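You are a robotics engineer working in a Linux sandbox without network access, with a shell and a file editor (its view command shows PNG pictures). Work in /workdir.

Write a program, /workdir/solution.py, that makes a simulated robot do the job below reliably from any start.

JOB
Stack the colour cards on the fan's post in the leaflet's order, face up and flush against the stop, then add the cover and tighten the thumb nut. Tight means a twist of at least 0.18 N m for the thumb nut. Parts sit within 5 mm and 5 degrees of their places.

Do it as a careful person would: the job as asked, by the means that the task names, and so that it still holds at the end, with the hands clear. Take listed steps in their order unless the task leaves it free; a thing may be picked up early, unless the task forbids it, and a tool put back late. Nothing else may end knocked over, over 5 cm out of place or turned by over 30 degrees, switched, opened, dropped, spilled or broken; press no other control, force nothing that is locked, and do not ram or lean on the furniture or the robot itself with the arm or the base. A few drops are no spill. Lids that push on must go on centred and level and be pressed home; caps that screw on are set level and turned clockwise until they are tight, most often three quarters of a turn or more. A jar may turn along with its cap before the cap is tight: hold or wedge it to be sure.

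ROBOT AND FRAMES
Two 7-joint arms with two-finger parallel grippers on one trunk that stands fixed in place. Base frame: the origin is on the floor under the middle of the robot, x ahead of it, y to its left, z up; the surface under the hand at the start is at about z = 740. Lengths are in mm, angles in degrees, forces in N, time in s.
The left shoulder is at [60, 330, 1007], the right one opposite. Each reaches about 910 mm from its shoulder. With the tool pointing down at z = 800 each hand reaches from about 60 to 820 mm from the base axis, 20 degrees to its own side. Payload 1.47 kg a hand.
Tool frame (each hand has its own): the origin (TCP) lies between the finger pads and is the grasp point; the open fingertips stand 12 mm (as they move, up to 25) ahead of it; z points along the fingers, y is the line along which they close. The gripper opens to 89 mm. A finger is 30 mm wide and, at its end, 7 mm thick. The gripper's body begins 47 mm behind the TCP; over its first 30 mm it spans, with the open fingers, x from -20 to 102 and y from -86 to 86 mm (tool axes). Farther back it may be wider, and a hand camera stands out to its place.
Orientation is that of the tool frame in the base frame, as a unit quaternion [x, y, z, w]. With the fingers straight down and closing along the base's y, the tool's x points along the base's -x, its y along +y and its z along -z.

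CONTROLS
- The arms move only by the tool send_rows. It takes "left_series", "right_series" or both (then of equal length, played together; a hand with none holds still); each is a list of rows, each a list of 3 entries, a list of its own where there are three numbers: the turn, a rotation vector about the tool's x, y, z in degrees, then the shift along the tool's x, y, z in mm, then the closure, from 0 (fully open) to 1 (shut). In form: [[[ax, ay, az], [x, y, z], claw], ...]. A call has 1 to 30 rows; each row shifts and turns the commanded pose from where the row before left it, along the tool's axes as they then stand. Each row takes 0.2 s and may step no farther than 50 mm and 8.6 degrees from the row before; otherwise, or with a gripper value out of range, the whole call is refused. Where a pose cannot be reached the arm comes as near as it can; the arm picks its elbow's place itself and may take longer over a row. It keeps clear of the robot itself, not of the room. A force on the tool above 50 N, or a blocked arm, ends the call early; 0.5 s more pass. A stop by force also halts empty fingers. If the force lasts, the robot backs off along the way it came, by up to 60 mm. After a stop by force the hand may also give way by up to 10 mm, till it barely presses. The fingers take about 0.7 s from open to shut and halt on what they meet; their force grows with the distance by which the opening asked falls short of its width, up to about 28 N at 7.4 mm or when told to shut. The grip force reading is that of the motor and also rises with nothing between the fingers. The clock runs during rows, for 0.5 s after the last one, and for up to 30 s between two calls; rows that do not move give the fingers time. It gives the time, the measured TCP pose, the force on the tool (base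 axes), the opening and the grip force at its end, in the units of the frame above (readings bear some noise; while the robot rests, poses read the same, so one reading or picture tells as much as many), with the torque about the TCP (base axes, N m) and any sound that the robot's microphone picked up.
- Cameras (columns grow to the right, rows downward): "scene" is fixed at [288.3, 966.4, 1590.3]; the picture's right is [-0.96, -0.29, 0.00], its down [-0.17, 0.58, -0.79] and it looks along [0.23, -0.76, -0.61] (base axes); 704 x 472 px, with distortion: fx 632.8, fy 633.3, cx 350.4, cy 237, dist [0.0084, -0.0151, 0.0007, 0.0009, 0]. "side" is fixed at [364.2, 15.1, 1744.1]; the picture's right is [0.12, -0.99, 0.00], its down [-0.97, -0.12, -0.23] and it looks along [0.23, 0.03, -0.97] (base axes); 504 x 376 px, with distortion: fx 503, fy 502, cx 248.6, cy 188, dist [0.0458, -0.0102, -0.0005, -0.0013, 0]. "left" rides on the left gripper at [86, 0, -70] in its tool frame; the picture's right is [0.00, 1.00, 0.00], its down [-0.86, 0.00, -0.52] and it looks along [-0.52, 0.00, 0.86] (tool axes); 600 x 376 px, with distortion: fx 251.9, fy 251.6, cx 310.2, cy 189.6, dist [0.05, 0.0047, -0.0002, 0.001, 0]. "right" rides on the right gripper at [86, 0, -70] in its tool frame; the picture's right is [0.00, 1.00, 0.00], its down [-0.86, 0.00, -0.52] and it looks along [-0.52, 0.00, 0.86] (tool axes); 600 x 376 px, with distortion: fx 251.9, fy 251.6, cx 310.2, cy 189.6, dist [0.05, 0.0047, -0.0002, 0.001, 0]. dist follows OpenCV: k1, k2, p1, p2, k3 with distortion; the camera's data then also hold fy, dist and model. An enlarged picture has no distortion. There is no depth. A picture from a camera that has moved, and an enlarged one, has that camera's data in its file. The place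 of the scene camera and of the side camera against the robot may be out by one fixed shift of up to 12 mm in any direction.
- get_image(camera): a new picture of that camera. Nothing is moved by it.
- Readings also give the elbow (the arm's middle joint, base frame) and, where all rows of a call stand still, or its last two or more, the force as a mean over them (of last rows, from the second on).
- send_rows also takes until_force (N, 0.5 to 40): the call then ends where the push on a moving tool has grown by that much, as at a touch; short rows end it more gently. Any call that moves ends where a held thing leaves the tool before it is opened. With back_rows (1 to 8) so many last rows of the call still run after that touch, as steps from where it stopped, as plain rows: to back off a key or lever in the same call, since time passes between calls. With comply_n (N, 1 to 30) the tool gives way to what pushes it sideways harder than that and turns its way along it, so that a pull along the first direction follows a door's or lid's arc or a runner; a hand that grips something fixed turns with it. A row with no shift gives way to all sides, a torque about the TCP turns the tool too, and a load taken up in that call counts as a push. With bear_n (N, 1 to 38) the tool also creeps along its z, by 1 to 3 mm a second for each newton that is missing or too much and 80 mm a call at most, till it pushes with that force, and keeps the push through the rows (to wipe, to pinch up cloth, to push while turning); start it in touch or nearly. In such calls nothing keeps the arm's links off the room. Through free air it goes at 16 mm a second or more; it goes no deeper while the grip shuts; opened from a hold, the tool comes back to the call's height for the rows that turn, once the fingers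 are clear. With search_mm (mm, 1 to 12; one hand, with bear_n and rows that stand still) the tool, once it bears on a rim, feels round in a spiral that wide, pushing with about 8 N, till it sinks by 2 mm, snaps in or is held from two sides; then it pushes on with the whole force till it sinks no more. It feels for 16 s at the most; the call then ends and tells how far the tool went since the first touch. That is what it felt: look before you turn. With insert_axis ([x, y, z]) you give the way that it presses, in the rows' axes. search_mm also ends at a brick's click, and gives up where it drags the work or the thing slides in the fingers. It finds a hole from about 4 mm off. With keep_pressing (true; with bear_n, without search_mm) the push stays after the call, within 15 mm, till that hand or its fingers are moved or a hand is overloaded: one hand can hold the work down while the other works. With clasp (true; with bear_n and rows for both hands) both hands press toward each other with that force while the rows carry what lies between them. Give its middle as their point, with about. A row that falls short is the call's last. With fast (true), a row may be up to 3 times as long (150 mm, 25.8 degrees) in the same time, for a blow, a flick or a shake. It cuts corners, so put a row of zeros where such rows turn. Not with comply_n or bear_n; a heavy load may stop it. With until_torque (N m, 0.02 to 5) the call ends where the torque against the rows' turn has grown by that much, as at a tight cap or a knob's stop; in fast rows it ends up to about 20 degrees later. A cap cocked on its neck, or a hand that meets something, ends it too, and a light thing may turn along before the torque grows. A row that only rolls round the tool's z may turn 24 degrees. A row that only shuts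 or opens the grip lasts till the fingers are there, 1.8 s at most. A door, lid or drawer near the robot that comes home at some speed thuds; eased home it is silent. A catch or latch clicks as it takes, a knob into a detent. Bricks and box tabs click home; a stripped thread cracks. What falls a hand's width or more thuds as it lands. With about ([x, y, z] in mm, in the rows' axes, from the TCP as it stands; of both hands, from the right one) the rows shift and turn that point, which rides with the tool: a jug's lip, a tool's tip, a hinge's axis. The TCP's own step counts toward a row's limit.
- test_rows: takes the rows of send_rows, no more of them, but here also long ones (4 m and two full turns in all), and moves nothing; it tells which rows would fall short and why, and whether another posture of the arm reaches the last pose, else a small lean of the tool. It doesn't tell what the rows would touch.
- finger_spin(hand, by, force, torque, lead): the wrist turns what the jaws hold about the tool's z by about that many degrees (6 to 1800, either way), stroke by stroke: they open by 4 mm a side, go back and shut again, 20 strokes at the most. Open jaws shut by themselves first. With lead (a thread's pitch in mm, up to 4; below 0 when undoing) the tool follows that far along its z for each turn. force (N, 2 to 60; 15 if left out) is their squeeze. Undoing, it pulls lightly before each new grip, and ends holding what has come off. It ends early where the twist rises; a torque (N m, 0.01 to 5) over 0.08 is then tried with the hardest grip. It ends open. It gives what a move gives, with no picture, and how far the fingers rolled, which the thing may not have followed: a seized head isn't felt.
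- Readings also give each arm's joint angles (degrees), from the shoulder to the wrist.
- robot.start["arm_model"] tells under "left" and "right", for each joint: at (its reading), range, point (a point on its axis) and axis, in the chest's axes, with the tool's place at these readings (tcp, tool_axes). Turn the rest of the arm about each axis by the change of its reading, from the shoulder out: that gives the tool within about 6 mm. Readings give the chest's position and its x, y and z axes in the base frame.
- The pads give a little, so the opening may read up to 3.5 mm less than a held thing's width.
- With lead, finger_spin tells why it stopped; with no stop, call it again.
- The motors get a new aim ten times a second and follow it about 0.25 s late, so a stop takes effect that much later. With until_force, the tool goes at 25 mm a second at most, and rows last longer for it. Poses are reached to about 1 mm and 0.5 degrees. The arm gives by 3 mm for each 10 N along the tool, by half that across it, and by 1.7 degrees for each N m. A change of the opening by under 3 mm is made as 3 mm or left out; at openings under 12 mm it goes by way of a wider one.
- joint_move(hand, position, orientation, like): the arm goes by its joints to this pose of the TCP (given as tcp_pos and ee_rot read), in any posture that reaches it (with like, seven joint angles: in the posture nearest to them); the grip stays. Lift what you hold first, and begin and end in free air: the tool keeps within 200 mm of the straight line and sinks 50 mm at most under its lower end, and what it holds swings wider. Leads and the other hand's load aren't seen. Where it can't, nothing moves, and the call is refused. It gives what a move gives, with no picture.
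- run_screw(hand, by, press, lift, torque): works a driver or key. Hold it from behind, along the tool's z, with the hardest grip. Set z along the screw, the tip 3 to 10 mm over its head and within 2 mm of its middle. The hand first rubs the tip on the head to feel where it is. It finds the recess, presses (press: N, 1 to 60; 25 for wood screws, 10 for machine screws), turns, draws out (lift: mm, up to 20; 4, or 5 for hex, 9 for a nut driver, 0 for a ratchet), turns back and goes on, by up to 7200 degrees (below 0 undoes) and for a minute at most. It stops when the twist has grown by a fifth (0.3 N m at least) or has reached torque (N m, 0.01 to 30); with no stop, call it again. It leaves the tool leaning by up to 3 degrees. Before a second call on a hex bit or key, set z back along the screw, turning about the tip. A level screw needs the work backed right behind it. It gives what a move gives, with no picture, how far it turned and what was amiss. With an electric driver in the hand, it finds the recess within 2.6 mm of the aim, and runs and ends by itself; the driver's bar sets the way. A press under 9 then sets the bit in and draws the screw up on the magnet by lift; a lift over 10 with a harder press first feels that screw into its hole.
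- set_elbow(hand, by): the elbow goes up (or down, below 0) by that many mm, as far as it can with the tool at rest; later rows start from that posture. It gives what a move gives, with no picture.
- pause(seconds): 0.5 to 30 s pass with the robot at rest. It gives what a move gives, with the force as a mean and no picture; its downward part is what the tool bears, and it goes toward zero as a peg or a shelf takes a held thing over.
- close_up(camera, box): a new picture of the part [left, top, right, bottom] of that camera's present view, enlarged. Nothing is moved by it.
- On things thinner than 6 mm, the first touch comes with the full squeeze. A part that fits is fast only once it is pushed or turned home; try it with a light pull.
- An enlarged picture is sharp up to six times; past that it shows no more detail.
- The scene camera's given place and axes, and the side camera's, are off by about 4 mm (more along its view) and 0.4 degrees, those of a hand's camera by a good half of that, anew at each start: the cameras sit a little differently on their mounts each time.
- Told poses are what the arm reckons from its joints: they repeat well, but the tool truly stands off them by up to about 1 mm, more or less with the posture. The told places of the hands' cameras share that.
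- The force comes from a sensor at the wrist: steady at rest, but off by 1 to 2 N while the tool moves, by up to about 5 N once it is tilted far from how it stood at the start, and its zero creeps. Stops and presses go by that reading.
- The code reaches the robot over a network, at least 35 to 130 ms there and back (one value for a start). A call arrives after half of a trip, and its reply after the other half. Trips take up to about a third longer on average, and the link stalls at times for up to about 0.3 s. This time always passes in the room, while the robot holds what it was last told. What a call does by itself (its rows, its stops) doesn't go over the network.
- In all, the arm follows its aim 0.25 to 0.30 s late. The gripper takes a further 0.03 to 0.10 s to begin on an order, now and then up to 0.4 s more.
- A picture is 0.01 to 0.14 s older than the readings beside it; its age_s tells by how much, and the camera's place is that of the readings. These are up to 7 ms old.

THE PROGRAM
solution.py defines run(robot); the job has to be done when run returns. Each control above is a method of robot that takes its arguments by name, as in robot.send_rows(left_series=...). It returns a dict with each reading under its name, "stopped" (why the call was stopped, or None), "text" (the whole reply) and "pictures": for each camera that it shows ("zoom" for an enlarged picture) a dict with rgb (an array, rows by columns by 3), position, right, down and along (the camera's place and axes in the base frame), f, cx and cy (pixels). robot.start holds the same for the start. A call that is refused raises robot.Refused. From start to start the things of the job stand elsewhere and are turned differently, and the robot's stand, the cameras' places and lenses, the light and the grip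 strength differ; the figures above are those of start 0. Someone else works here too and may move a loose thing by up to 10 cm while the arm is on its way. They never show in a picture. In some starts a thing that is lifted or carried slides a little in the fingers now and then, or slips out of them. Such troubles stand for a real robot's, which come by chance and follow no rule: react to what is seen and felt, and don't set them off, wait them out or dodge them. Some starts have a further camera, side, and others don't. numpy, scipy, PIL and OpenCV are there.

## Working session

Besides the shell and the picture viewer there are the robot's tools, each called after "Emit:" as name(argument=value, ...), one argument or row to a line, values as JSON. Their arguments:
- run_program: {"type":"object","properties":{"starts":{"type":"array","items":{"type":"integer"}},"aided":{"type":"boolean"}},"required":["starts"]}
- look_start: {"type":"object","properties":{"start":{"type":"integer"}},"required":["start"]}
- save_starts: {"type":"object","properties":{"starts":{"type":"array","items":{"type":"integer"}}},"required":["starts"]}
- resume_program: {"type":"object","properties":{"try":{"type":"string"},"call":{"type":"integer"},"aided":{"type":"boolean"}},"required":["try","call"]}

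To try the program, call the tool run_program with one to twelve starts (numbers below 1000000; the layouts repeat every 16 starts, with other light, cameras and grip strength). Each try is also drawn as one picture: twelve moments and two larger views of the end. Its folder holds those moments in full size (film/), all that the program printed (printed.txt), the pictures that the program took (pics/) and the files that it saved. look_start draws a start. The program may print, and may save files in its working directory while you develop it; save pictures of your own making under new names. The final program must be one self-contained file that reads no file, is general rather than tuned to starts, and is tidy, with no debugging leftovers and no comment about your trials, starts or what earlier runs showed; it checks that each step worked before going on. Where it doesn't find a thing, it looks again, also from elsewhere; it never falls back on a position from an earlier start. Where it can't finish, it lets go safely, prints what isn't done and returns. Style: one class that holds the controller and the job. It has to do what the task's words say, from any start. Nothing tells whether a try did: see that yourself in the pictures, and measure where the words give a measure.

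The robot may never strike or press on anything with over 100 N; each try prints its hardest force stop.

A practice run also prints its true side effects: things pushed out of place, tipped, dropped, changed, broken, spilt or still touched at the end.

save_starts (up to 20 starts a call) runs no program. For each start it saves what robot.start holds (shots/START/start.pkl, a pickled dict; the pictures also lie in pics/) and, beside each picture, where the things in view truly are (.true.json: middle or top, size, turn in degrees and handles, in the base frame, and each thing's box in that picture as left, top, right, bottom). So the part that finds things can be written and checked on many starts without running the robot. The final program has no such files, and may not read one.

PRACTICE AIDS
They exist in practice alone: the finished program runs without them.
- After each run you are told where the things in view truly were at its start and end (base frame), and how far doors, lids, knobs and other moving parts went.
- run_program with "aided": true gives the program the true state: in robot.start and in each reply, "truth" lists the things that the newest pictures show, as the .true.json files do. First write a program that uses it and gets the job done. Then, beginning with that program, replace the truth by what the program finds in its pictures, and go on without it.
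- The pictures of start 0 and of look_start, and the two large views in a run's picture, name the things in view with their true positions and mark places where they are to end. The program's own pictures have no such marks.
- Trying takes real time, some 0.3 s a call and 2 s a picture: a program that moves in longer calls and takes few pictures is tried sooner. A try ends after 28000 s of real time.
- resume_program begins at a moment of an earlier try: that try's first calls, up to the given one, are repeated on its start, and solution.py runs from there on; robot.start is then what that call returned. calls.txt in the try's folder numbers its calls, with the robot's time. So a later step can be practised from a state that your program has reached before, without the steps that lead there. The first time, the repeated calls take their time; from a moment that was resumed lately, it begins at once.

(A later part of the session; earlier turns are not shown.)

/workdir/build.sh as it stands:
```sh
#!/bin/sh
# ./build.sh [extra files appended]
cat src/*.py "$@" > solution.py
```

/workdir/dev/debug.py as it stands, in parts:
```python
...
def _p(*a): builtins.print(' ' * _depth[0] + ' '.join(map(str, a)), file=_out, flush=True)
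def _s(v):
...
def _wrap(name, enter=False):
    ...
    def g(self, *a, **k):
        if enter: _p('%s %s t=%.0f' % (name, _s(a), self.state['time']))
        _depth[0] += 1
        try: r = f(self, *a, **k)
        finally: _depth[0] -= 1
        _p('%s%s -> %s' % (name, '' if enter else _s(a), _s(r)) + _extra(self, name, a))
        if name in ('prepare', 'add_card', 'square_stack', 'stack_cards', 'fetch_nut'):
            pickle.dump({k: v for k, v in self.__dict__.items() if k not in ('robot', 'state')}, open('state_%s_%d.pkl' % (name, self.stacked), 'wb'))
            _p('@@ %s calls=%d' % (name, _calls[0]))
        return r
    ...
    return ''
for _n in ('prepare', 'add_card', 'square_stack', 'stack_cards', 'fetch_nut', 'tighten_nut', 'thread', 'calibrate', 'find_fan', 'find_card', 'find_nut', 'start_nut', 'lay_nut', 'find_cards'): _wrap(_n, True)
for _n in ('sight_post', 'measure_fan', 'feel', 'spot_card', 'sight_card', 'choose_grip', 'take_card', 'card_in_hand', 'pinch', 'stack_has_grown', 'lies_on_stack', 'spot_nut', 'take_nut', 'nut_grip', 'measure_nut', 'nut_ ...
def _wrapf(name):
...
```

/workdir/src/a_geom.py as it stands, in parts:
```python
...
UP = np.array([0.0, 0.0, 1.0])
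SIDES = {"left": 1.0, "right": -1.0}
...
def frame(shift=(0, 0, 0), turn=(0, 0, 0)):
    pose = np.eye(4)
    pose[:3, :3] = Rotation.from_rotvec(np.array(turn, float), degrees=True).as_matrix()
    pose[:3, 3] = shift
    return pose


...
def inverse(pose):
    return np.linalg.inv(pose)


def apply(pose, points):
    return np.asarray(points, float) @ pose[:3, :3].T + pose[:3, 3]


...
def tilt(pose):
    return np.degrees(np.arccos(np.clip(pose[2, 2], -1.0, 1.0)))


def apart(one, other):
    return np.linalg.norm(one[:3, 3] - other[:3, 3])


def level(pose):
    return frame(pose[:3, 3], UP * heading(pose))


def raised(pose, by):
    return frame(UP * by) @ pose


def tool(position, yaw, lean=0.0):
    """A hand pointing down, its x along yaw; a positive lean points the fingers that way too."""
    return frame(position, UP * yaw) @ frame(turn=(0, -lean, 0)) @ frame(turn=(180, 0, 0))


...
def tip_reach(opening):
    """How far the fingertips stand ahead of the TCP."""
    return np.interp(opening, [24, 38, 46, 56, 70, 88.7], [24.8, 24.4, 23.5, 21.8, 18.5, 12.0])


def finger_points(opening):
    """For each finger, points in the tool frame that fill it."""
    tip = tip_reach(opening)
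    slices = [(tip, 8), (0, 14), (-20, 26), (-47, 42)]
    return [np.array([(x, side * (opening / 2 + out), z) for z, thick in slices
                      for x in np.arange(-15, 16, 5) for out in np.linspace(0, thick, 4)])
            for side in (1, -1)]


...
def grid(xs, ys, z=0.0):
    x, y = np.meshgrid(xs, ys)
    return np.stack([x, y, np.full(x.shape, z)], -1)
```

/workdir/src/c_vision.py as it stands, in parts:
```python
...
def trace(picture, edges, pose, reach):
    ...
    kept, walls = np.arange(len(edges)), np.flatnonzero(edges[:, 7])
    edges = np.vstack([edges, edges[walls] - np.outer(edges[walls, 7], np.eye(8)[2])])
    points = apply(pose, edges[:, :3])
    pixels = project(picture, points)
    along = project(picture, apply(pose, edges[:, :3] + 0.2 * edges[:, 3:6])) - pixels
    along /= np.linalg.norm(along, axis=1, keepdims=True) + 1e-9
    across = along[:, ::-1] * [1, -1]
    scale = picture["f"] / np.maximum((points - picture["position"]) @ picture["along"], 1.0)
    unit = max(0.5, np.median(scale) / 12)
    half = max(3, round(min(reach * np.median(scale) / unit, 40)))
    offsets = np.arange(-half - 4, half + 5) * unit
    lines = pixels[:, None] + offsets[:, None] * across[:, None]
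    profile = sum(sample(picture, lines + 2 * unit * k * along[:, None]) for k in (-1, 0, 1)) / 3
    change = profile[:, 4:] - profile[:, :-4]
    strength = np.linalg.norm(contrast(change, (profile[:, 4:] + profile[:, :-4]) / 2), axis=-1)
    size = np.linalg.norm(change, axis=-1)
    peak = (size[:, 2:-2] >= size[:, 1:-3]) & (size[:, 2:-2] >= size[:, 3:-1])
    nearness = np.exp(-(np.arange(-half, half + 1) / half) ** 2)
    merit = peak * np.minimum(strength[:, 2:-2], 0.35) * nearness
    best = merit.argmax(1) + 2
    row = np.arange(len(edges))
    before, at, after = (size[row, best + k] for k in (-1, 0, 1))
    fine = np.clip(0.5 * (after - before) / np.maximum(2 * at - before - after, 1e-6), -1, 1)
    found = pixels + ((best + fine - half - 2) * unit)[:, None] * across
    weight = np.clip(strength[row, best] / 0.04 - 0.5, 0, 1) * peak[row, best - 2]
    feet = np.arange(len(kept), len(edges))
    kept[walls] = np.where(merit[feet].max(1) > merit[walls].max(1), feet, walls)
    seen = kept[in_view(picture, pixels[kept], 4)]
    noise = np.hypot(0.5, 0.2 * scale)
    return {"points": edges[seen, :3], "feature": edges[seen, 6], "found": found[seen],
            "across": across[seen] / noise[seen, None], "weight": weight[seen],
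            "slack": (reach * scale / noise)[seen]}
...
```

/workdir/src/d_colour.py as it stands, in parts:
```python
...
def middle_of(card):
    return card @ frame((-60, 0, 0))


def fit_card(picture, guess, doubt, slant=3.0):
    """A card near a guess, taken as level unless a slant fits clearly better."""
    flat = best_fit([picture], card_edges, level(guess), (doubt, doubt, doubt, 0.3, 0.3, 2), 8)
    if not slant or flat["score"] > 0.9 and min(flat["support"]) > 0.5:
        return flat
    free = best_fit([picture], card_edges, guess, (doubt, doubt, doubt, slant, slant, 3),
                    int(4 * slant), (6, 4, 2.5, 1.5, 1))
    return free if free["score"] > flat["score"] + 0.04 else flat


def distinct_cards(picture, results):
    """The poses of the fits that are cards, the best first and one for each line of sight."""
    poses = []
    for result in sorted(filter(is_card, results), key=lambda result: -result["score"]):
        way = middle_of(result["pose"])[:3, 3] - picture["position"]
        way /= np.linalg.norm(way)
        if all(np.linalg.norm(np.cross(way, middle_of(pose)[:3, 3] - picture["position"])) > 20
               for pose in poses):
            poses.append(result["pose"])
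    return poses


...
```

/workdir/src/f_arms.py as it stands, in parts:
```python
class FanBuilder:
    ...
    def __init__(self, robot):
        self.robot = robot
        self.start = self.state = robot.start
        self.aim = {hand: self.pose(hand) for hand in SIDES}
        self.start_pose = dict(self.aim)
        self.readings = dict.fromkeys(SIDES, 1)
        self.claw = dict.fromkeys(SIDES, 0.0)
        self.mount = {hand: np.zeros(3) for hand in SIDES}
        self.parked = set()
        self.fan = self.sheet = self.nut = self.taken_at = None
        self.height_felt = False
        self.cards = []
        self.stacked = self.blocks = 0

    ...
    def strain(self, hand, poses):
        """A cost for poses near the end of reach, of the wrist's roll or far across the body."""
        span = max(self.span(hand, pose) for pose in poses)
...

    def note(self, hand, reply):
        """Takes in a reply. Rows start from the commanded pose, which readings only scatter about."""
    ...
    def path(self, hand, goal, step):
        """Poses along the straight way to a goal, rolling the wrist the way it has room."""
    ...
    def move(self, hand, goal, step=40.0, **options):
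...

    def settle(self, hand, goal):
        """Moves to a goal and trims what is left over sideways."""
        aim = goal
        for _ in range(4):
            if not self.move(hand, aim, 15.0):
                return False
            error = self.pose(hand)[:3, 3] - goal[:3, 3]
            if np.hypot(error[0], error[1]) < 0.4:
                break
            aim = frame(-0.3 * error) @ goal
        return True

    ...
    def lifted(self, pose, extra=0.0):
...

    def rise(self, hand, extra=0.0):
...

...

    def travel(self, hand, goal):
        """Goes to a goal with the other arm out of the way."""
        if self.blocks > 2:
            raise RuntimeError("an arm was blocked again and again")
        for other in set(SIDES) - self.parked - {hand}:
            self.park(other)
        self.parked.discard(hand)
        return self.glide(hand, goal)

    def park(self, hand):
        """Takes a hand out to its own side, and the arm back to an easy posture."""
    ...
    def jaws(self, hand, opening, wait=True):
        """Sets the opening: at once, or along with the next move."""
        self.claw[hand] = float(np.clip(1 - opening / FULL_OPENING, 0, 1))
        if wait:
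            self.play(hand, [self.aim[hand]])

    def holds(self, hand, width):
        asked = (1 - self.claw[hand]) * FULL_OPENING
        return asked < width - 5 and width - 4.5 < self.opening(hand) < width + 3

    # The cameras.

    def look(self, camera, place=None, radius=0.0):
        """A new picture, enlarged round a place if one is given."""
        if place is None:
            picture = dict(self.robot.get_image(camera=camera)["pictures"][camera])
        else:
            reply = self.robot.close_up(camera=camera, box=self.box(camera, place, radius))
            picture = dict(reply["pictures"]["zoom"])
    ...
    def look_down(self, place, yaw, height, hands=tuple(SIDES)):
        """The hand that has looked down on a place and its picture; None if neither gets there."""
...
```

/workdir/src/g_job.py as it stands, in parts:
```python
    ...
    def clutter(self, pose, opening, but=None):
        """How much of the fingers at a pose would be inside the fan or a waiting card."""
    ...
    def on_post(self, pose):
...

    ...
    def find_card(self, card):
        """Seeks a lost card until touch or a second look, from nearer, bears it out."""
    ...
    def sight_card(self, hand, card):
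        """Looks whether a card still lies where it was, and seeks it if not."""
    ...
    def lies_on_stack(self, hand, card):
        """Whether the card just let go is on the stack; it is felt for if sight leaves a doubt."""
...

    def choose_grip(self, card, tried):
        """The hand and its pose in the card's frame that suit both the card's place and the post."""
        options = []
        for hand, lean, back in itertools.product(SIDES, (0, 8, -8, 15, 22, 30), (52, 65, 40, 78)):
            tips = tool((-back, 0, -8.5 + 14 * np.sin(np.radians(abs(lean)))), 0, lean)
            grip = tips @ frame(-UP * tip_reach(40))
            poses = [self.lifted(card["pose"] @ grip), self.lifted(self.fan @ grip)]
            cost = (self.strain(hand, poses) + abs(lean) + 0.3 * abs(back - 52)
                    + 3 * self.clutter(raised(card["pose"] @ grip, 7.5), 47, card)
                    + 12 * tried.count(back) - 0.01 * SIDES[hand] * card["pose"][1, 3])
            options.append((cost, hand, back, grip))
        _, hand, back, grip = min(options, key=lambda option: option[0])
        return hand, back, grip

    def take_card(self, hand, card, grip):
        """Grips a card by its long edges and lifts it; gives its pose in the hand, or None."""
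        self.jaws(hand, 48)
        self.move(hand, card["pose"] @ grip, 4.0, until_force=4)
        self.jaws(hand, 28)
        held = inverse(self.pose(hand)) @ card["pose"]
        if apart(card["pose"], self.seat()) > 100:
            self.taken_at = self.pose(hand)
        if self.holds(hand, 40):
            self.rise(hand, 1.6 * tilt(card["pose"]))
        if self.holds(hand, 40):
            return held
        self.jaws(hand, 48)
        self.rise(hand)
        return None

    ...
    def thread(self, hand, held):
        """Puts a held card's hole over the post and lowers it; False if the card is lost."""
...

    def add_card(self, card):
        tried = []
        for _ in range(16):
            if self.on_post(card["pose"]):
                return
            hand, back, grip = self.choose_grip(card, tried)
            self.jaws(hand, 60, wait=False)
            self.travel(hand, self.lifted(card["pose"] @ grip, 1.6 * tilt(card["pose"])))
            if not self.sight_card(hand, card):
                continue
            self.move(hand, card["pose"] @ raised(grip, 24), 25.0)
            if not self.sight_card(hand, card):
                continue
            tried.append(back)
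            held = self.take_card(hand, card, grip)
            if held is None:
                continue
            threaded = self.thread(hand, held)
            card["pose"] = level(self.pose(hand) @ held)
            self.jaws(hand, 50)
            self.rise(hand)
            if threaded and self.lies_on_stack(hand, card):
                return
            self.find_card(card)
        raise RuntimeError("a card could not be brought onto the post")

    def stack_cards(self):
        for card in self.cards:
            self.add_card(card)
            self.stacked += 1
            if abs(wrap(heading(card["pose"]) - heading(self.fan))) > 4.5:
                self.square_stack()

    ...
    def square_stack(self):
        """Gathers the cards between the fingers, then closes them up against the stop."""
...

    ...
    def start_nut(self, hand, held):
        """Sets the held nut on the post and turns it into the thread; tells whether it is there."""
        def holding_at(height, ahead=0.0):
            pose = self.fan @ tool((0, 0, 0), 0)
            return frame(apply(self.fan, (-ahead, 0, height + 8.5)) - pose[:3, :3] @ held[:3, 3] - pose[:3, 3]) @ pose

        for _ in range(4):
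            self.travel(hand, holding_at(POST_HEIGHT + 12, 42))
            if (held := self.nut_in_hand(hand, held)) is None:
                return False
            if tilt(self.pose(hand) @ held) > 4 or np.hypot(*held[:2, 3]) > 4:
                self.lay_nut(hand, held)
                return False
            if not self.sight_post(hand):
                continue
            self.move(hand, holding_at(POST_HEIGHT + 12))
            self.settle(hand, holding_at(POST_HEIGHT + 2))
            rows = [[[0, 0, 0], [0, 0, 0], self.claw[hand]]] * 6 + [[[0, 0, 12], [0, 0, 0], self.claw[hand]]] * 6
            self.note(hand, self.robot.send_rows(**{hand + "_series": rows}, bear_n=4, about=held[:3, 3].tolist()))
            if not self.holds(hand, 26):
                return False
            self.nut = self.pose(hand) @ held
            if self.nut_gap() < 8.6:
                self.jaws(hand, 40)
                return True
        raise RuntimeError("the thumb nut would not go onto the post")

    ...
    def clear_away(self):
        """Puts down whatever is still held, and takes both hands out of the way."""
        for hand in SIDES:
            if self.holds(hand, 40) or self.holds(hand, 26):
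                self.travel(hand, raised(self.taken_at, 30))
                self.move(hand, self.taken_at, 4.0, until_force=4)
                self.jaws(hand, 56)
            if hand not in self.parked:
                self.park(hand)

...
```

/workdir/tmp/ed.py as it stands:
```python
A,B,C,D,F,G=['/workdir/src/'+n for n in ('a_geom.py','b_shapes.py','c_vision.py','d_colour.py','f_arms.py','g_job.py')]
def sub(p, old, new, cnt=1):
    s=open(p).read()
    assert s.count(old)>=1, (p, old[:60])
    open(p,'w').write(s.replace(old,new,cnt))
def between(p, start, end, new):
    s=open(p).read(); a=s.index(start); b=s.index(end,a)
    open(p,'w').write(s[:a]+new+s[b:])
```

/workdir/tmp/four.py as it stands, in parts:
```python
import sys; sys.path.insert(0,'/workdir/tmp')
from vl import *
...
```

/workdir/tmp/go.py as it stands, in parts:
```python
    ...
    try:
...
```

```bash
cd /workdir; cat > tmp/e1.py <<'E'
import sys; sys.path.insert(0,'/workdir/tmp')
from ed import *
between(G, "    def choose_grip(self, card, tried):", "    def take_card(", '''    def crowding(self, card, pose):
        """How much would be in the way of the fingers as they come down to grip a card."""
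        return self.clutter(raised(pose, 24), 60, card) + self.clutter(raised(pose, 7.5), 47, card)

    def choose_grip(self, card, tried):
        """The hand and its pose in the card's frame that suit both the card's place and the post."""
        options = []
        for hand, lean, back in itertools.product(SIDES, (0, 8, -8, 15, 22, 30), (52, 65, 40, 78)):
            grip = card_grip(back, lean)
            poses = [self.lifted(card["pose"] @ grip), self.lifted(self.fan @ grip)]
            cost = (self.strain(hand, poses) + abs(lean) + 0.3 * abs(back - 52)
                    + 40 * self.crowding(card, card["pose"] @ grip)
                    + 12 * tried.count(back) - 0.01 * SIDES[hand] * card["pose"][1, 3])
            options.append((cost, hand, back, grip))
        return min(options, key=lambda option: option[0])[1:]

    def plan_shove(self, card):
        """The hand, and the ends of its stroke, to push a card along to where there is room."""
        def cost(shift):
            pose = flat @ frame((shift, 0, self.fan[2, 3] - 7 - flat[2, 3]))
            return abs(shift) + 3 * min(self.crowding(card, pose @ card_grip(back)) for back in (40, 78))

        flat, options = level(card["pose"]), []
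        shift = min([*range(30, 160, 10), *range(-30, -160, -10)], key=cost)
        edge = apply(inverse(flat) @ card["pose"], grid([-140 if shift > 0 else 20], range(-20, 21), -2))[:, 0]
        for hand, yaw, aside in itertools.product(SIDES, (90, -90), range(-21, 22, 7)):
            met = edge[np.abs(edge[:, 1] - edge[20, 1] - aside) < 13]
            if len(met) > 10:
                height = max(met[:, 2].max() - 2, edge[:, 2].min() + 0.5) + tip_reach(0)
                stroke = [flat @ tool((edge[20, 0] + along, edge[20, 1] + aside, height), yaw)
                          for along in np.linspace(-18 * np.sign(shift), shift - 8 * np.sign(shift), 8)]
                options.append((self.strain(hand, [self.lifted(pose) for pose in stroke]) + abs(aside)
                                + 3 * sum(self.clutter(pose, 0, card) for pose in stroke),
                                hand, stroke[0], stroke[-1]))
        return min(options, key=lambda option: option[0])[1:]

    def shove(self, card):
        """Pushes a cramped card along by its end, which also lets it down if it leans."""
        view = self.look_down(middle_of(card["pose"])[:3, 3], 90, 180)
        if view is not None and not self.sight_card(view[0], card):
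            return
        hand, start, end = self.plan_shove(card)
        self.jaws(hand, 0)
        self.travel(hand, self.lifted(start))
        if not self.move(hand, start, 4.0, until_force=3):
            self.move(hand, raised(self.aim[hand], 1.5))
        end[2, 3] = self.aim[hand][2, 3]
        self.move(hand, end, 5.0, until_force=4)
        card["pose"] = frame(self.aim[hand][:3, 3] - start[:3, 3]) @ card["pose"]
        self.move(hand, frame(6 * unit(start[:3, 3] - end[:3, 3])) @ self.aim[hand])
        self.rise(hand)
        self.find_card(card)

''')
between(G, "    def add_card(self, card):", "    def stack_cards(", '''    def add_card(self, card):
        tried, misses = [], 0
        for _ in range(20):
            if self.on_post(card["pose"]):
                return
            hand, back, grip = self.choose_grip(card, tried)
            if misses > 2 or is_steep(card["pose"]) or self.crowding(card, card["pose"] @ grip):
                misses = 0
                self.shove(card)
                continue
            self.jaws(hand, 60, wait=False)
            self.travel(hand, self.lifted(card["pose"] @ grip, 1.6 * tilt(card["pose"])))
            if not self.sight_card(hand, card) or self.crowding(card, card["pose"] @ grip):
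                continue
            near = self.move(hand, card["pose"] @ raised(grip, 24), 5.0, until_force=5)
            if near and not self.sight_card(hand, card):
                continue
            tried.append(back)
            held = self.take_card(hand, card, grip) if near else None
            if held is None:
                misses += 1
                continue
            threaded = self.thread(hand, held)
            card["pose"] = level(self.pose(hand) @ held)
            self.jaws(hand, 50)
            self.rise(hand)
            if threaded and self.lies_on_stack(hand, card):
                return
            self.find_card(card)
        raise RuntimeError("a card could not be brought onto the post")

''')
sub(A, '''def apart(one, other):''', '''def unit(vector):
    return vector / np.linalg.norm(vector)


def apart(one, other):''')
sub(A, '''def finger_points(opening):''', '''def card_grip(back, lean=0.0):
    """A hand's pose in a card's frame: back from the hole, with the fingertips well past the card."""
    tips = tool((-back, 0, -8.5 + 14 * np.sin(np.radians(abs(lean)))), 0, lean)
    return tips @ frame(-UP * tip_reach(40))


def finger_points(opening):''')
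sub(C, "    unit = max(0.5, np.median(scale) / 12)\n    half = max(3, round(min(reach * np.median(scale) / unit, 40)))\n    offsets = np.arange(-half - 4, half + 5) * unit", "    pitch = max(0.5, np.median(scale) / 12)\n    half = max(3, round(min(reach * np.median(scale) / pitch, 40)))\n    offsets = np.arange(-half - 4, half + 5) * pitch")
sub(C, "lines + 2 * unit * k", "lines + 2 * pitch * k")
sub(C, "half - 2) * unit)", "half - 2) * pitch)")
sub(D, '''        way = middle_of(result["pose"])[:3, 3] - picture["position"]
        way /= np.linalg.norm(way)
''', '''        way = unit(middle_of(result["pose"])[:3, 3] - picture["position"])
''')
sub(D, '''def fit_card(picture''', '''def is_steep(card):
    """Whether a card stands too much on one long edge to be gripped by both."""
    return abs(card[2, 1]) > np.sin(np.radians(25))


def fit_card(picture''')
sub(F, '''        for other in set(SIDES) - self.parked - {hand}:
            self.park(other)
''', '''        for side in SIDES:
            if side not in self.parked and (side != hand or self.is_twisted(side)):
                self.park(side)
''')
sub(F, '''    def travel(self, hand, goal):''', '''    def is_twisted(self, hand):
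        """Whether an arm with an empty hand has got into a posture that leaves it little room."""
        angles = np.abs(self.state[hand + "_joint angles"])
        return max(angles[0] - 20, angles[2], angles[4] - 30) > 75 and not self.carries(hand)

    def travel(self, hand, goal):''')
sub(F, '''    # The cameras.''', '''    def carries(self, hand):
        return self.holds(hand, 40) or self.holds(hand, 26)

    # The cameras.''')
sub(G, "            if self.holds(hand, 40) or self.holds(hand, 26):\n", "            if self.carries(hand):\n")
E
python3 tmp/e1.py
sed -i "s/'find_nut', 'start_nut', 'lay_nut', 'find_cards')/'find_nut', 'start_nut', 'lay_nut', 'find_cards', 'shove')/; s/'choose_grip', 'take_card'/'choose_grip', 'plan_shove', 'take_card'/" dev/debug.py
cat > tmp/go2.py <<'E'
def GO(b, hand, card):
    card['pose'] = level(b.fan) @ frame((0, 0, 77))
    b.find_card(card); b.add_card(card); b.stacked += 1; b.square_stack(); b.clear_away()
E
./build.sh dev/debug.py tmp/go.py tmp/go2.py; python3 -c "import solution"
```

```text
(no output)
```

Emit:
resume_program(
  try="019_start35",
  call=263,
  aided=true,
)

```text
start 35: the program ran to its end; ended at 1218 s after 385 calls; force stops 0; side effects: none; picture: runs/023_start35/film.png
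truly, at the start (base frame, mm): blue colour card middle [504.0, -205.0, 763.0], turned -90.0 degrees; teal colour card middle [576.0, 245.0, 763.0], turned -90.0 degrees; green colour card middle [648.0, -205.0, 763.0], turned -90.0 degrees; yellow colour card middle [432.0, 245.0, 763.0], turned -90.0 degrees; orange colour card middle [648.0, 245.0, 763.0], turned -90.0 degrees; red colour card middle [576.0, -205.0, 763.0], turned -90.0 degrees; pink colour card middle [504.0, 245.0, 763.0], turned -90.0 degrees; grey colour card middle [432.0, -205.0, 763.0], turned -90.0 degrees; fan cover middle [635.0, 20.0, 763.0], turned -90.0 degrees; thumb nut middle [379.0, -25.0, 750.0], turned -32.0 degrees; fan back middle [530.0, 20.0, 779.0], turned -90.0 degrees; colour fan board middle [540.0, 20.0, 750.0], turned -90.0 degrees
truly, at the end (base frame, mm): teal colour card middle [532.0, 20.0, 767.0], turned -89.0 degrees; green colour card middle [533.0, 19.0, 771.0], turned -88.0 degrees; yellow colour card middle [533.0, 19.0, 775.0], turned -88.0 degrees; orange colour card middle [533.0, 20.0, 779.0], turned -89.0 degrees; red colour card middle [533.0, 20.0, 783.0], turned -88.0 degrees; pink colour card middle [499.0, 55.0, 770.0], turned -88.0 degrees; grey colour card middle [432.0, -205.0, 763.0], turned -90.0 degrees; fan cover middle [635.0, 20.0, 763.0], turned -90.0 degrees; thumb nut middle [379.0, -25.0, 750.0], turned -32.0 degrees; fan back middle [531.0, 20.0, 779.0], turned -90.0 degrees; colour fan board middle [540.0, 20.0, 750.0], turned -90.0 degrees; leaflet middle [857.0, 64.0, 873.0], turned -88.0 degrees
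 line 1572, in run
    GO(b, hand, b.cards[k]); _p('END t=%.0f calls=%d cpu=%.0f' % (b.state['time'], _calls[0], _time.process_time()))
    ~~^^^^^^^^^^^^^^^^^^^^^
  File "solution.py", line 1577, in GO
    b.find_card(card); b.add_card(card); b.stacked += 1; b.square_stack(); b.clear_away()
                       ~~~~~~~~~~^^^^^^
  File "solution.py", line 1484, in g
    try: r = f(self, *a, **k)
             ~^^^^^^^^^^^^^^^
  File "solution.py", line 1192, in add_card
    raise RuntimeError("a card could not be brought onto the post")
RuntimeError: a card could not be brought onto the post
```

```bash
cd /workdir; head -70 runs/023_start35/out.txt | cut -c1-230; grep -c shove runs/023_start35/out.txt
```

```text
find_card [card<530.9 79.8 838.7 h90.3 t0.0>] t=364
 #0 left
  .stray_cards_in -> [<496.4 114.2 766.3 h92.4 t55.1> <635.2 80.9 763.7 h90.3 t0.1> <437.1 -133.9 773.1 h89.2 t3.1> <530.9 82.1 793.6 h91.9 t20.7> <772.9 1.8 798.2 h93.3 t5.2>]
 spot_card[pic [531.31  69.84] card<496.4 114.2 766.3 h92.4 t55.1>] -> True TRUE pink [499.0, 55.0, 770.0] y-88.0 t56
 #1 left
 .fit_card -> fit<497.0 114.3 769.3 h92.1 t55.5> s1.00 [1. 1. 1. 1.] v1.00
find_card -> None TRUE pink [499.0, 55.0, 770.0] y-88.0 t56
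add_card [card<497.0 114.3 769.3 h92.1 t55.5>] t=381
 choose_grip[card<497.0 114.3 769.3 h92.1 t55.5> []] -> [left 52 <-52.0 0.0 15.7 h0.0 t180.0>]
 shove [card<497.0 114.3 769.3 h92.1 t55.5>] t=381
  #2 left
   #3 left
   .fit_card -> fit<496.9 114.4 770.1 h92.1 t55.6> s1.00 [1. 1. 1. 1.] v1.00
  sight_card[left card<496.9 114.4 770.1 h92.1 t55.6>] -> True TRUE pink [499.0, 55.0, 770.0] y-88.0 t56
  plan_shove[card<496.9 114.4 770.1 h92.1 t55.6>] -> [right <490.4 -43.9 790.4 h-177.9 t180.0> <488.2 16.0 790.4 h-177.9 t180.0>]
  ! 394.8 right at <489.3 -43.1 822.4 h-177.7 t179.8> aim <490.4 -43.9 790.4 h-177.9 t180.0> op 0.0 F [-0.3, 0.1, 1.1] stopped in row 10 (right hand): the force on the tool changed by as much as was asked; the commanded pose now  
  find_card [card<494.5 173.6 803.1 h92.1 t55.6>] t=402
   #4 left
    .stray_cards_in -> [<497.1 113.4 765.0 h92.2 t54.6> <632.9 84.5 766.9 h90.6 t0.2> <531.4 80.1 782.1 h92.1 t0.0> <445.3 -72.3 816.0 h88.6 t21.0>]
   spot_card[pic [496.75 163.65] card<497.1 113.4 765.0 h92.2 t54.6>] -> True TRUE pink [499.0, 55.0, 770.0] y-88.0 t56
   #5 left
   .fit_card -> fit<496.7 114.7 769.1 h92.1 t55.4> s1.00 [1. 1. 1. 1.] v1.00
  find_card -> None TRUE pink [499.0, 55.0, 770.0] y-88.0 t56
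 shove -> None
 choose_grip[card<496.7 114.7 769.1 h92.1 t55.4> []] -> [left 52 <-52.0 0.0 15.7 h0.0 t180.0>]
 shove [card<496.7 114.7 769.1 h92.1 t55.4>] t=425
  #6 left
   #7 left
   .fit_card -> fit<497.1 114.6 769.9 h92.2 t55.5> s1.00 [1. 1. 1. 1.] v1.00
  sight_card[left card<497.1 114.6 769.9 h92.2 t55.5>] -> True TRUE pink [499.0, 55.0, 770.0] y-88.0 t56
  plan_shove[card<497.1 114.6 769.9 h92.2 t55.5>] -> [right <490.7 -43.7 790.2 h-177.8 t180.0> <488.4 16.2 790.2 h-177.8 t180.0>]
  ! 436.7 right at <491.3 -44.0 822.5 h-178.1 t179.9> aim <490.7 -43.7 790.2 h-177.8 t180.0> op 0.0 F [-0.4, 0.3, 1.0] stopped in row 10 (right hand): the force on the tool changed by as much as was asked; the commanded pose now  
  find_card [card<494.7 174.6 803.3 h92.2 t55.5>] t=443
   #8 left
    .stray_cards_in -> [<497.2 113.9 766.5 h92.2 t54.5> <634.7 83.0 764.4 h90.4 t0.1> <531.9 76.7 778.5 h92.1 t0.0>]
   spot_card[pic [497.01 164.67] card<497.2 113.9 766.5 h92.2 t54.5>] -> True TRUE pink [499.0, 55.0, 770.0] y-88.0 t56
   #9 left
   .fit_card -> fit<496.6 114.7 769.5 h92.1 t55.5> s1.00 [1. 1. 1. 1.] v1.00
  find_card -> None TRUE pink [499.0, 55.0, 770.0] y-88.0 t56
 shove -> None
 choose_grip[card<496.6 114.7 769.5 h92.1 t55.5> []] -> [left 52 <-52.0 0.0 15.7 h0.0 t180.0>]
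 shove [card<496.6 114.7 769.5 h92.1 t55.5>] t=465
  #10 left
   #11 left
   .fit_card -> fit<496.8 114.6 770.2 h92.1 t55.5> s1.00 [1. 1. 1. 1.] v1.00
  sight_card[left card<496.8 114.6 770.2 h92.1 t55.5>] -> True TRUE pink [499.0, 55.0, 770.0] y-88.0 t56
  plan_shove[card<496.8 114.6 770.2 h92.1 t55.5>] -> [right <490.4 -43.7 790.2 h-177.9 t180.0> <488.1 16.2 790.2 h-177.9 t180.0>]
  ! 480.0 right at <489.8 -44.1 822.3 h-178.1 t179.6> aim <490.4 -43.7 790.2 h-177.9 t180.0> op 0.0 F [-0.1, 0.2, 0.6] stopped in row 10 (right hand): the force on the tool changed by as much as was asked; the commanded pose now  
  find_card [card<494.1 174.5 803.7 h92.1 t55.5>] t=486
   #12 left
    .stray_cards_in -> [<497.4 114.3 768.3 h92.1 t54.5> <634.8 82.8 764.4 h90.5 t0.1> <531.1 81.4 784.1 h92.3 t0.1>]
   spot_card[pic [496.33 164.55] card<497.4 114.3 768.3 h92.1 t54.5>] -> True TRUE pink [499.0, 55.0, 770.0] y-88.0 t56
   #13 left
   .fit_card -> fit<496.8 114.8 770.3 h92.1 t55.4> s1.00 [1. 1. 1. 1.] v1.00
  find_card -> None TRUE pink [499.0, 55.0, 770.0] y-88.0 t56
 shove -> None
 choose_grip[card<496.8 114.8 770.3 h92.1 t55.4> []] -> [left 52 <-52.0 0.0 15.7 h0.0 t180.0>]
 shove [card<496.8 114.8 770.3 h92.1 t55.4>] t=512
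  #14 left
   #15 left
   .fit_card -> fit<496.9 114.6 770.6 h92.1 t55.4> s1.00 [1. 1. 1. 1.] v1.00
  sight_card[left card<496.9 114.6 770.6 h92.1 t55.4>] -> True TRUE pink [499.0, 55.0, 770.0] y-88.0 t56
  plan_shove[card<496.9 114.6 770.6 h92.1 t55.4>] -> [right <490.5 -43.7 790.2 h-177.9 t180.0> <488.2 16.2 790.2 h-177.9 t180.0>]
  ! 523.9 right at <489.7 -43.4 822.2 h-177.8 t179.7> aim <490.5 -43.7 790.2 h-177.9 t180.0> op 0.0 F [-0.5, 0.4, 1.1] stopped in row 10 (right hand): the force on the tool changed by as much as was asked; the commanded pose now  
  find_card [card<494.8 175.0 804.2 h92.1 t55.4>] t=530
   #16 left
    .stray_cards_in -> [<497.1 113.4 766.6 h92.1 t54.3> <530.8 81.0 783.9 h92.3 t0.0> <634.7 82.4 764.3 h90.4 t0.1>]
   spot_card[pic [497.   165.05] card<497.1 113.4 766.6 h92.1 t54.3>] -> True TRUE pink [499.0, 55.0, 770.0] y-88.0 t56
   #17 left
   .fit_card -> fit<497.1 114.6 769.8 h92.1 t55.2> s1.00 [1. 1. 1. 1.] v1.00
60
```

```bash
cd /workdir; cat > tmp/e2.py <<'E'
import sys; sys.path.insert(0,'/workdir/tmp')
from ed import *
between(G, "    def plan_shove(self, card):", "    def take_card(", '''    def easiest(self, card, strokes):
        """The hand and the stroke of its shut fingers with the most room, and not yet tried."""
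        def cost(option):
            hand, (extra, stroke) = option
            return (extra + self.strain(hand, [self.lifted(pose) for pose in stroke])
                    + 3 * sum(self.clutter(pose, 0, card) for pose in stroke)
                    + 40 * sum(apart(stroke[0], start) < 5 for start in self.strokes))

        hand, (_, stroke) = min(itertools.product(SIDES, strokes), key=cost)
        self.strokes.append(stroke[0])
        return hand, stroke

    def let_down(self, card):
        """Rubs on the upper edge of a leaning card, so that its foot slides out."""
        flat, downhill = level(card["pose"]), -np.sign(card["pose"][2, 1])
        edge = apply(inverse(flat) @ card["pose"], [(x, -17 * downhill, 2) for x in range(-110, 0, 10)])
        hand, (touch,) = self.easiest(card, [
            (abs(x + 60) / 5, [flat @ tool((x, y + 6 * downhill, z + tip_reach(0)), 0)]) for x, y, z in edge])
        self.jaws(hand, 0)
        self.travel(hand, self.lifted(touch))
        if not self.move(hand, raised(touch, -8), 2.0, until_force=3):
            rows = [[[0, 0, 0], [2.5 * way, -0.4 * downhill, 0], 1.0] for way in [1] * 4 + [-1] * 8 + [1] * 4]
            self.bear(hand, rows, 6)
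        self.rise(hand)

    def shove(self, card):
        """Pushes a card along by its end, to where the fingers have room beside it."""
        def cost(shift):
            pose = flat @ frame((shift, 0, self.fan[2, 3] - 7 - flat[2, 3]))
            return abs(shift) + 3 * min(self.crowding(card, pose @ card_grip(back)) for back in (40, 78))

        flat, strokes = level(card["pose"]), []
        for way, end in ((1, -140), (-1, 20)):
            shift = min(way * np.arange(30, 160, 10), key=cost)
            edge = apply(inverse(flat) @ card["pose"], [(end, y, -2) for y in range(-20, 21)])
            for yaw, aside in itertools.product((90, -90), range(-21, 22, 7)):
                met = edge[np.abs(edge[:, 1] - aside) < 13, 2]
                tips = max(met.max() - 2, edge[:, 2].min() + 0.5) + tip_reach(0)
                strokes.append((cost(shift) / 2 + abs(aside), [
                    flat @ tool((edge[20, 0] + along, aside, tips), yaw)
                    for along in np.linspace(-18 * way, shift - 8 * way, 8)]))
        hand, (start, *_, end) = self.easiest(card, strokes)
        self.jaws(hand, 0)
        self.travel(hand, self.lifted(start))
        if not self.move(hand, start, 4.0, until_force=3):
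            self.move(hand, raised(self.aim[hand], 1.5))
        stroke = end[:3, 3] - start[:3, 3]
        self.move(hand, frame(stroke) @ self.aim[hand], 5.0, until_force=4)
        self.move(hand, frame(-5 * unit(stroke)) @ self.aim[hand])
        self.rise(hand)

    def make_room(self, card):
        """Brings a card that has come to lie awkwardly to where it can be gripped."""
        view = self.look_down(middle_of(card["pose"])[:3, 3], 90, 180)
        if view is None or self.sight_card(view[0], card):
            if is_steep(card["pose"]):
                self.let_down(card)
            else:
                self.shove(card)
            self.find_card(card)

''')
sub(G, "                self.shove(card)\n                continue\n            self.jaws(hand, 60", "                self.make_room(card)\n                continue\n            self.jaws(hand, 60")
sub(G, '''            self.note(hand, self.robot.send_rows(**{hand + "_series": rows}, bear_n=4, about=held[:3, 3].tolist()))
''', '''            self.bear(hand, rows, 4, about=held[:3, 3].tolist())
''')
sub(F, '''    def settle(self, hand, goal):''', '''    def bear(self, hand, rows, force, **options):
        """Plays rows while the hand keeps pushing along its fingers."""
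        self.state = self.robot.send_rows(**{hand + "_series": rows}, bear_n=force, **options)
        self.aim[hand], self.readings[hand] = self.pose(hand), 1

    def settle(self, hand, goal):''')
sub(F, "        self.cards = []\n", "        self.cards, self.strokes = [], []\n")
E
python3 tmp/e2.py
sed -i "s/'find_cards', 'shove')/'find_cards', 'shove', 'let_down', 'make_room')/; s/'plan_shove', /'easiest', /" dev/debug.py
python3 - <<'E'
s=open('/workdir/dev/debug.py').read()
s=s.replace("_p('%s%s -> %s' % (name, '' if enter else _s(a), _s(r))","_p('%s%s -> %s' % (name, '' if enter or name == 'easiest' else _s(a), _s(r))")
open('/workdir/dev/debug.py','w').write(s)
E
./build.sh dev/debug.py tmp/go.py tmp/go2.py; python3 -c "import solution"
```

```text
(no output)
```

Emit:
resume_program(
  try="019_start35",
  call=263,
  aided=true,
)

```text
start 35: the program ran to its end; ended at 564 s after 95 calls; force stops 0; side effects: none; picture: runs/024_start35/film.png
truly, at the start (base frame, mm): blue colour card middle [504.0, -205.0, 763.0], turned -90.0 degrees; teal colour card middle [576.0, 245.0, 763.0], turned -90.0 degrees; green colour card middle [648.0, -205.0, 763.0], turned -90.0 degrees; yellow colour card middle [432.0, 245.0, 763.0], turned -90.0 degrees; orange colour card middle [648.0, 245.0, 763.0], turned -90.0 degrees; red colour card middle [576.0, -205.0, 763.0], turned -90.0 degrees; pink colour card middle [504.0, 245.0, 763.0], turned -90.0 degrees; grey colour card middle [432.0, -205.0, 763.0], turned -90.0 degrees; fan cover middle [635.0, 20.0, 763.0], turned -90.0 degrees; thumb nut middle [379.0, -25.0, 750.0], turned -32.0 degrees; fan back middle [530.0, 20.0, 779.0], turned -90.0 degrees; colour fan board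 middle [540.0, 20.0, 750.0], turned -90.0 degrees
truly, at the end (base frame, mm): blue colour card middle [530.0, 20.0, 763.0], turned -90.0 degrees; teal colour card middle [530.0, 21.0, 767.0], turned -90.0 degrees; green colour card middle [530.0, 20.0, 771.0], turned -90.0 degrees; yellow colour card middle [530.0, 20.0, 775.0], turned -90.0 degrees; orange colour card middle [530.0, 21.0, 779.0], turned -90.0 degrees; red colour card middle [530.0, 21.0, 783.0], turned -90.0 degrees; pink colour card middle [530.0, 20.0, 787.0], turned -90.0 degrees; grey colour card middle [432.0, -205.0, 763.0], turned -90.0 degrees; fan cover middle [635.0, 20.0, 763.0], turned -90.0 degrees; thumb nut middle [379.0, -25.0, 750.0], turned -32.0 degrees; grey t-shirt middle [502.0, 548.0, 781.0], its own corners (two of the hem, then the upper outer ends) [[634.0, 547.0, 743.0], [487.0, 524.0, 742.0], [599.0, 653.0, 741.0], [587.0, 482.0, 741.0]], the middle of its top edge [373.0, 573.0, 747.0], 13% lying open; fan back middle [531.0, 20.0, 779.0], turned -90.0 degrees; colour fan board middle [540.0, 20.0, 750.0], turned -90.0 degrees
```

```bash
cd /workdir; grep -v "^ *#\|best_fit\|stray_cards" runs/024_start35/out.txt | cut -c1-200 | head -70
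```

```text
find_card [card<530.9 79.8 838.7 h90.3 t0.0>] t=364
 spot_card[pic [531.31  69.84] card<496.4 114.2 766.3 h92.4 t55.1>] -> True TRUE pink [499.0, 55.0, 770.0] y-88.0 t56
 .fit_card -> fit<496.6 114.5 768.9 h92.1 t55.5> s1.00 [1. 1. 1. 1.] v1.00
find_card -> None TRUE pink [499.0, 55.0, 770.0] y-88.0 t56
add_card [card<496.6 114.5 768.9 h92.1 t55.5>] t=383
 choose_grip[card<496.6 114.5 768.9 h92.1 t55.5> []] -> [left 52 <-52.0 0.0 15.7 h0.0 t180.0>]
 make_room [card<496.6 114.5 768.9 h92.1 t55.5>] t=383
   .fit_card -> fit<496.6 114.6 769.6 h92.1 t55.7> s1.00 [1. 1. 1. 1.] v1.00
  sight_card[left card<496.6 114.6 769.6 h92.1 t55.7>] -> True TRUE pink [499.0, 55.0, 770.0] y-88.0 t56
  let_down [card<496.6 114.6 769.6 h92.1 t55.7>] t=384
   easiest -> [left [<500.8 54.7 809.8 h92.1 t180.0>]]
   ! 392.4 left at <500.7 54.6 805.6 h92.3 t179.7> aim <500.8 54.7 801.8 h92.1 t180.0> op 0.0 F [-0.2, 0.0, 0.9] stopped in row 26 (left hand): the force on the tool changed by as much as was asked; t
  let_down -> None
  find_card [card<496.6 114.6 769.6 h92.1 t55.7>] t=398
   spot_card[pic [498.85 104.61] card<491.2 116.7 766.4 h90.9 t19.7>] -> True TRUE pink [492.0, 55.0, 760.0] y-89.0 t19
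   .fit_card -> fit<490.3 114.9 758.4 h91.1 t17.8> s0.93 [1.   1.   0.58 0.88] v1.00
  find_card -> None TRUE pink [492.0, 55.0, 760.0] y-89.0 t19
 make_room -> None
 choose_grip[card<490.3 114.9 758.4 h91.1 t17.8> []] -> [left 40 <-36.6 0.0 17.4 h0.0 t172.0>]
 make_room [card<490.3 114.9 758.4 h91.1 t17.8>] t=417
   .fit_card -> fit<490.5 114.4 759.5 h91.4 t18.6> s0.96 [1.   1.   1.   0.83] v1.00
  sight_card[left card<490.5 114.4 759.5 h91.4 t18.6>] -> True TRUE pink [492.0, 55.0, 760.0] y-89.0 t19
  shove [card<490.5 114.4 759.5 h91.4 t18.6>] t=418
   easiest -> [right [<480.4 -43.9 780.5 h-178.6 t180.0> <480.2 -35.3 780.5 h-178.6 t180.0> <480.0 -26.7 780.5 h-178.6 t180.0> <479.8 -18.2 780.5 h-178.6 t180.0> <479.6 -9.6 780.5 h-178.6 t180.0> <479
   ! 431.4 right at <479.9 -43.8 782.5 h-178.5 t179.8> aim <480.4 -43.9 780.5 h-178.6 t180.0> op 0.0 F [-0.3, 0.6, 1.0] stopped in row 19 (right hand): the force on the tool changed by as much as was 
  shove -> None
  find_card [card<490.5 114.4 759.5 h91.4 t18.6>] t=438
   spot_card[pic [491.96 104.45] card<480.9 162.4 756.2 h90.7 t0.0>] -> True TRUE pink [482.0, 102.0, 758.0] y-90.0 t11
   .fit_card -> fit<481.4 161.9 757.6 h90.6 t0.0> s0.91 [1.   1.   0.64 0.67] v1.00
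  find_card -> None TRUE pink [482.0, 102.0, 758.0] y-90.0 t11
 make_room -> None
 choose_grip[card<481.4 161.9 757.6 h90.6 t0.0> []] -> [left 40 <-40.0 0.0 15.7 h0.0 t180.0>]
 make_room [card<481.4 161.9 757.6 h90.6 t0.0>] t=462
   .fit_card -> fit<481.4 162.0 757.5 h90.7 t0.0> s0.90 [1.   1.   0.55 0.67] v1.00
  sight_card[left card<481.4 162.0 757.5 h90.7 t0.0>] -> True TRUE pink [482.0, 102.0, 758.0] y-90.0 t11
  shove [card<481.4 162.0 757.5 h90.7 t0.0>] t=463
   easiest -> [left [<476.2 3.9 780.8 h-179.3 t180.0> <476.1 9.6 780.8 h-179.3 t180.0> <476.0 15.3 780.8 h-179.3 t180.0> <476.0 21.0 780.8 h-179.3 t180.0> <475.9 26.8 780.8 h-179.3 t180.0> <475.8 32.5
   ! 478.8 left at <477.2 19.9 781.5 h-179.1 t179.8> aim <475.8 44.0 780.9 h-179.3 t179.9> op 0.0 F [0.3, -0.6, 0.6] stopped in row 6 (left hand): the force on the tool changed by as much as was asked
  shove -> None
  find_card [card<481.4 162.0 757.5 h90.7 t0.0>] t=481
   spot_card[pic [482.05 151.98] card<480.0 167.6 766.2 h91.1 t10.7>] -> True TRUE pink [481.0, 106.0, 758.0] y-89.0 t11
   .fit_card -> fit<480.0 166.2 762.6 h91.1 t10.7> s0.92 [1.   1.   1.   0.58] v1.00
  find_card -> None TRUE pink [481.0, 106.0, 758.0] y-89.0 t11
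 make_room -> None
 choose_grip[card<480.0 166.2 762.6 h91.1 t10.7> []] -> [left 52 <-52.0 0.0 15.7 h0.0 t180.0>]
  .fit_card -> fit<480.1 166.2 760.6 h91.3 t10.6> s0.98 [1.   1.   1.   0.88] v1.00
 sight_card[left card<480.1 166.2 760.6 h91.3 t10.6>] -> True TRUE pink [481.0, 106.0, 758.0] y-89.0 t11
  .fit_card -> fit<480.3 165.9 758.6 h91.3 t10.7> s1.00 [1. 1. 1. 1.] v1.00
 sight_card[left card<480.3 165.9 758.6 h91.3 t10.7>] -> True TRUE pink [481.0, 106.0, 758.0] y-89.0 t11
  ! 515.8 left at <478.0 114.4 780.8 h91.0 t169.6> aim <478.6 113.8 773.8 h91.3 t169.3> op 47.5 F [-0.2, 0.4, 1.5] stopped in row 7 (left hand): the force on the tool changed by as much as was asked; 
 take_card[left card<480.3 165.9 758.6 h91.3 t10.7> <-52.0 0.0 15.7 h0.0 t180.0>] -> <51.9 -0.6 23.6 h0.0 t179.9>
 thread [left <51.9 -0.6 23.6 h0.0 t179.9>] t=518
  card_in_hand[left <51.9 -0.6 23.6 h0.0 t179.9>] -> <51.4 0.4 23.4 h0.2 t180.0>
  sight_post[left] -> True fan<531.1 79.1 761.7 h90.3 t0.0> TRUE back [531.0, 20.0, 779.0] y-90.0 t0
  card_in_hand[left <51.4 0.4 23.4 h0.2 t180.0>] -> <51.3 -0.3 23.9 h0.1 t179.9>
 thread -> True
  .fit_card -> fit<531.2 79.6 787.8 h91.8 t0.2> s0.94 [0.97 1.   1.   0.75] v1.00
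 lies_on_stack[left card<531.2 79.6 787.8 h91.8 t0.2>] -> True TRUE pink [532.0, 20.0, 787.0] y-88.0 t0
add_card -> None
@@ add_card calls=76
square_stack [] t=532
 pinch[-50 -0.5 43] -> 43.1
 pinch[-124 3.5 44] -> 47.5
square_stack -> None
@@ square_stack calls=93
END t=564 calls=95 cpu=67
```

Emit:
resume_program(
  try="019_start36",
  call=291,
  aided=true,
)

```text
start 36: the program ran to its end; ended at 517 s after 65 calls; force stops 0; side effects: none; picture: runs/025_start36/film.png
truly, at the start (base frame, mm): blue colour card middle [604.0, -205.0, 763.0], turned -90.0 degrees; teal colour card middle [676.0, 245.0, 763.0], turned -90.0 degrees; green colour card middle [748.0, -205.0, 763.0], turned -90.0 degrees; yellow colour card middle [532.0, 245.0, 763.0], turned -90.0 degrees; orange colour card middle [748.0, 245.0, 763.0], turned -90.0 degrees; red colour card middle [676.0, -205.0, 763.0], turned -90.0 degrees; pink colour card middle [604.0, 245.0, 763.0], turned -90.0 degrees; grey colour card middle [532.0, -205.0, 763.0], turned -90.0 degrees; fan cover middle [735.0, 20.0, 763.0], turned -90.0 degrees; thumb nut middle [564.0, -77.0, 759.0], turned 54.0 degrees; grey t-shirt middle [602.0, 548.0, 781.0], its own corners (two of the hem, then the upper outer ends) [[734.0, 547.0, 743.0], [587.0, 524.0, 742.0], [699.0, 653.0, 741.0], [687.0, 482.0, 741.0]], the middle of its top edge [473.0, 573.0, 747.0], 13% lying open; fan back middle [630.0, 20.0, 779.0], turned -90.0 degrees; colour fan board middle [640.0, 20.0, 750.0], turned -90.0 degrees
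truly, at the end (base frame, mm): blue colour card middle [630.0, 21.0, 763.0], turned -90.0 degrees; teal colour card middle [630.0, 21.0, 767.0], turned -90.0 degrees; green colour card middle [630.0, 21.0, 771.0], turned -90.0 degrees; yellow colour card middle [630.0, 21.0, 775.0], turned -90.0 degrees; orange colour card middle [630.0, 21.0, 779.0], turned -90.0 degrees; red colour card middle [630.0, 21.0, 783.0], turned -90.0 degrees; pink colour card middle [630.0, 21.0, 787.0], turned -90.0 degrees; grey colour card middle [630.0, 21.0, 791.0], turned -90.0 degrees; fan cover middle [735.0, 20.0, 763.0], turned -90.0 degrees; thumb nut middle [547.0, -72.0, 759.0], turned 58.0 degrees; grey t-shirt middle [602.0, 548.0, 781.0], its own corners (two of the hem, then the upper outer ends) [[734.0, 547.0, 743.0], [587.0, 524.0, 742.0], [699.0, 653.0, 741.0], [687.0, 482.0, 741.0]], the middle of its top edge [473.0, 573.0, 747.0], 13% lying open
```

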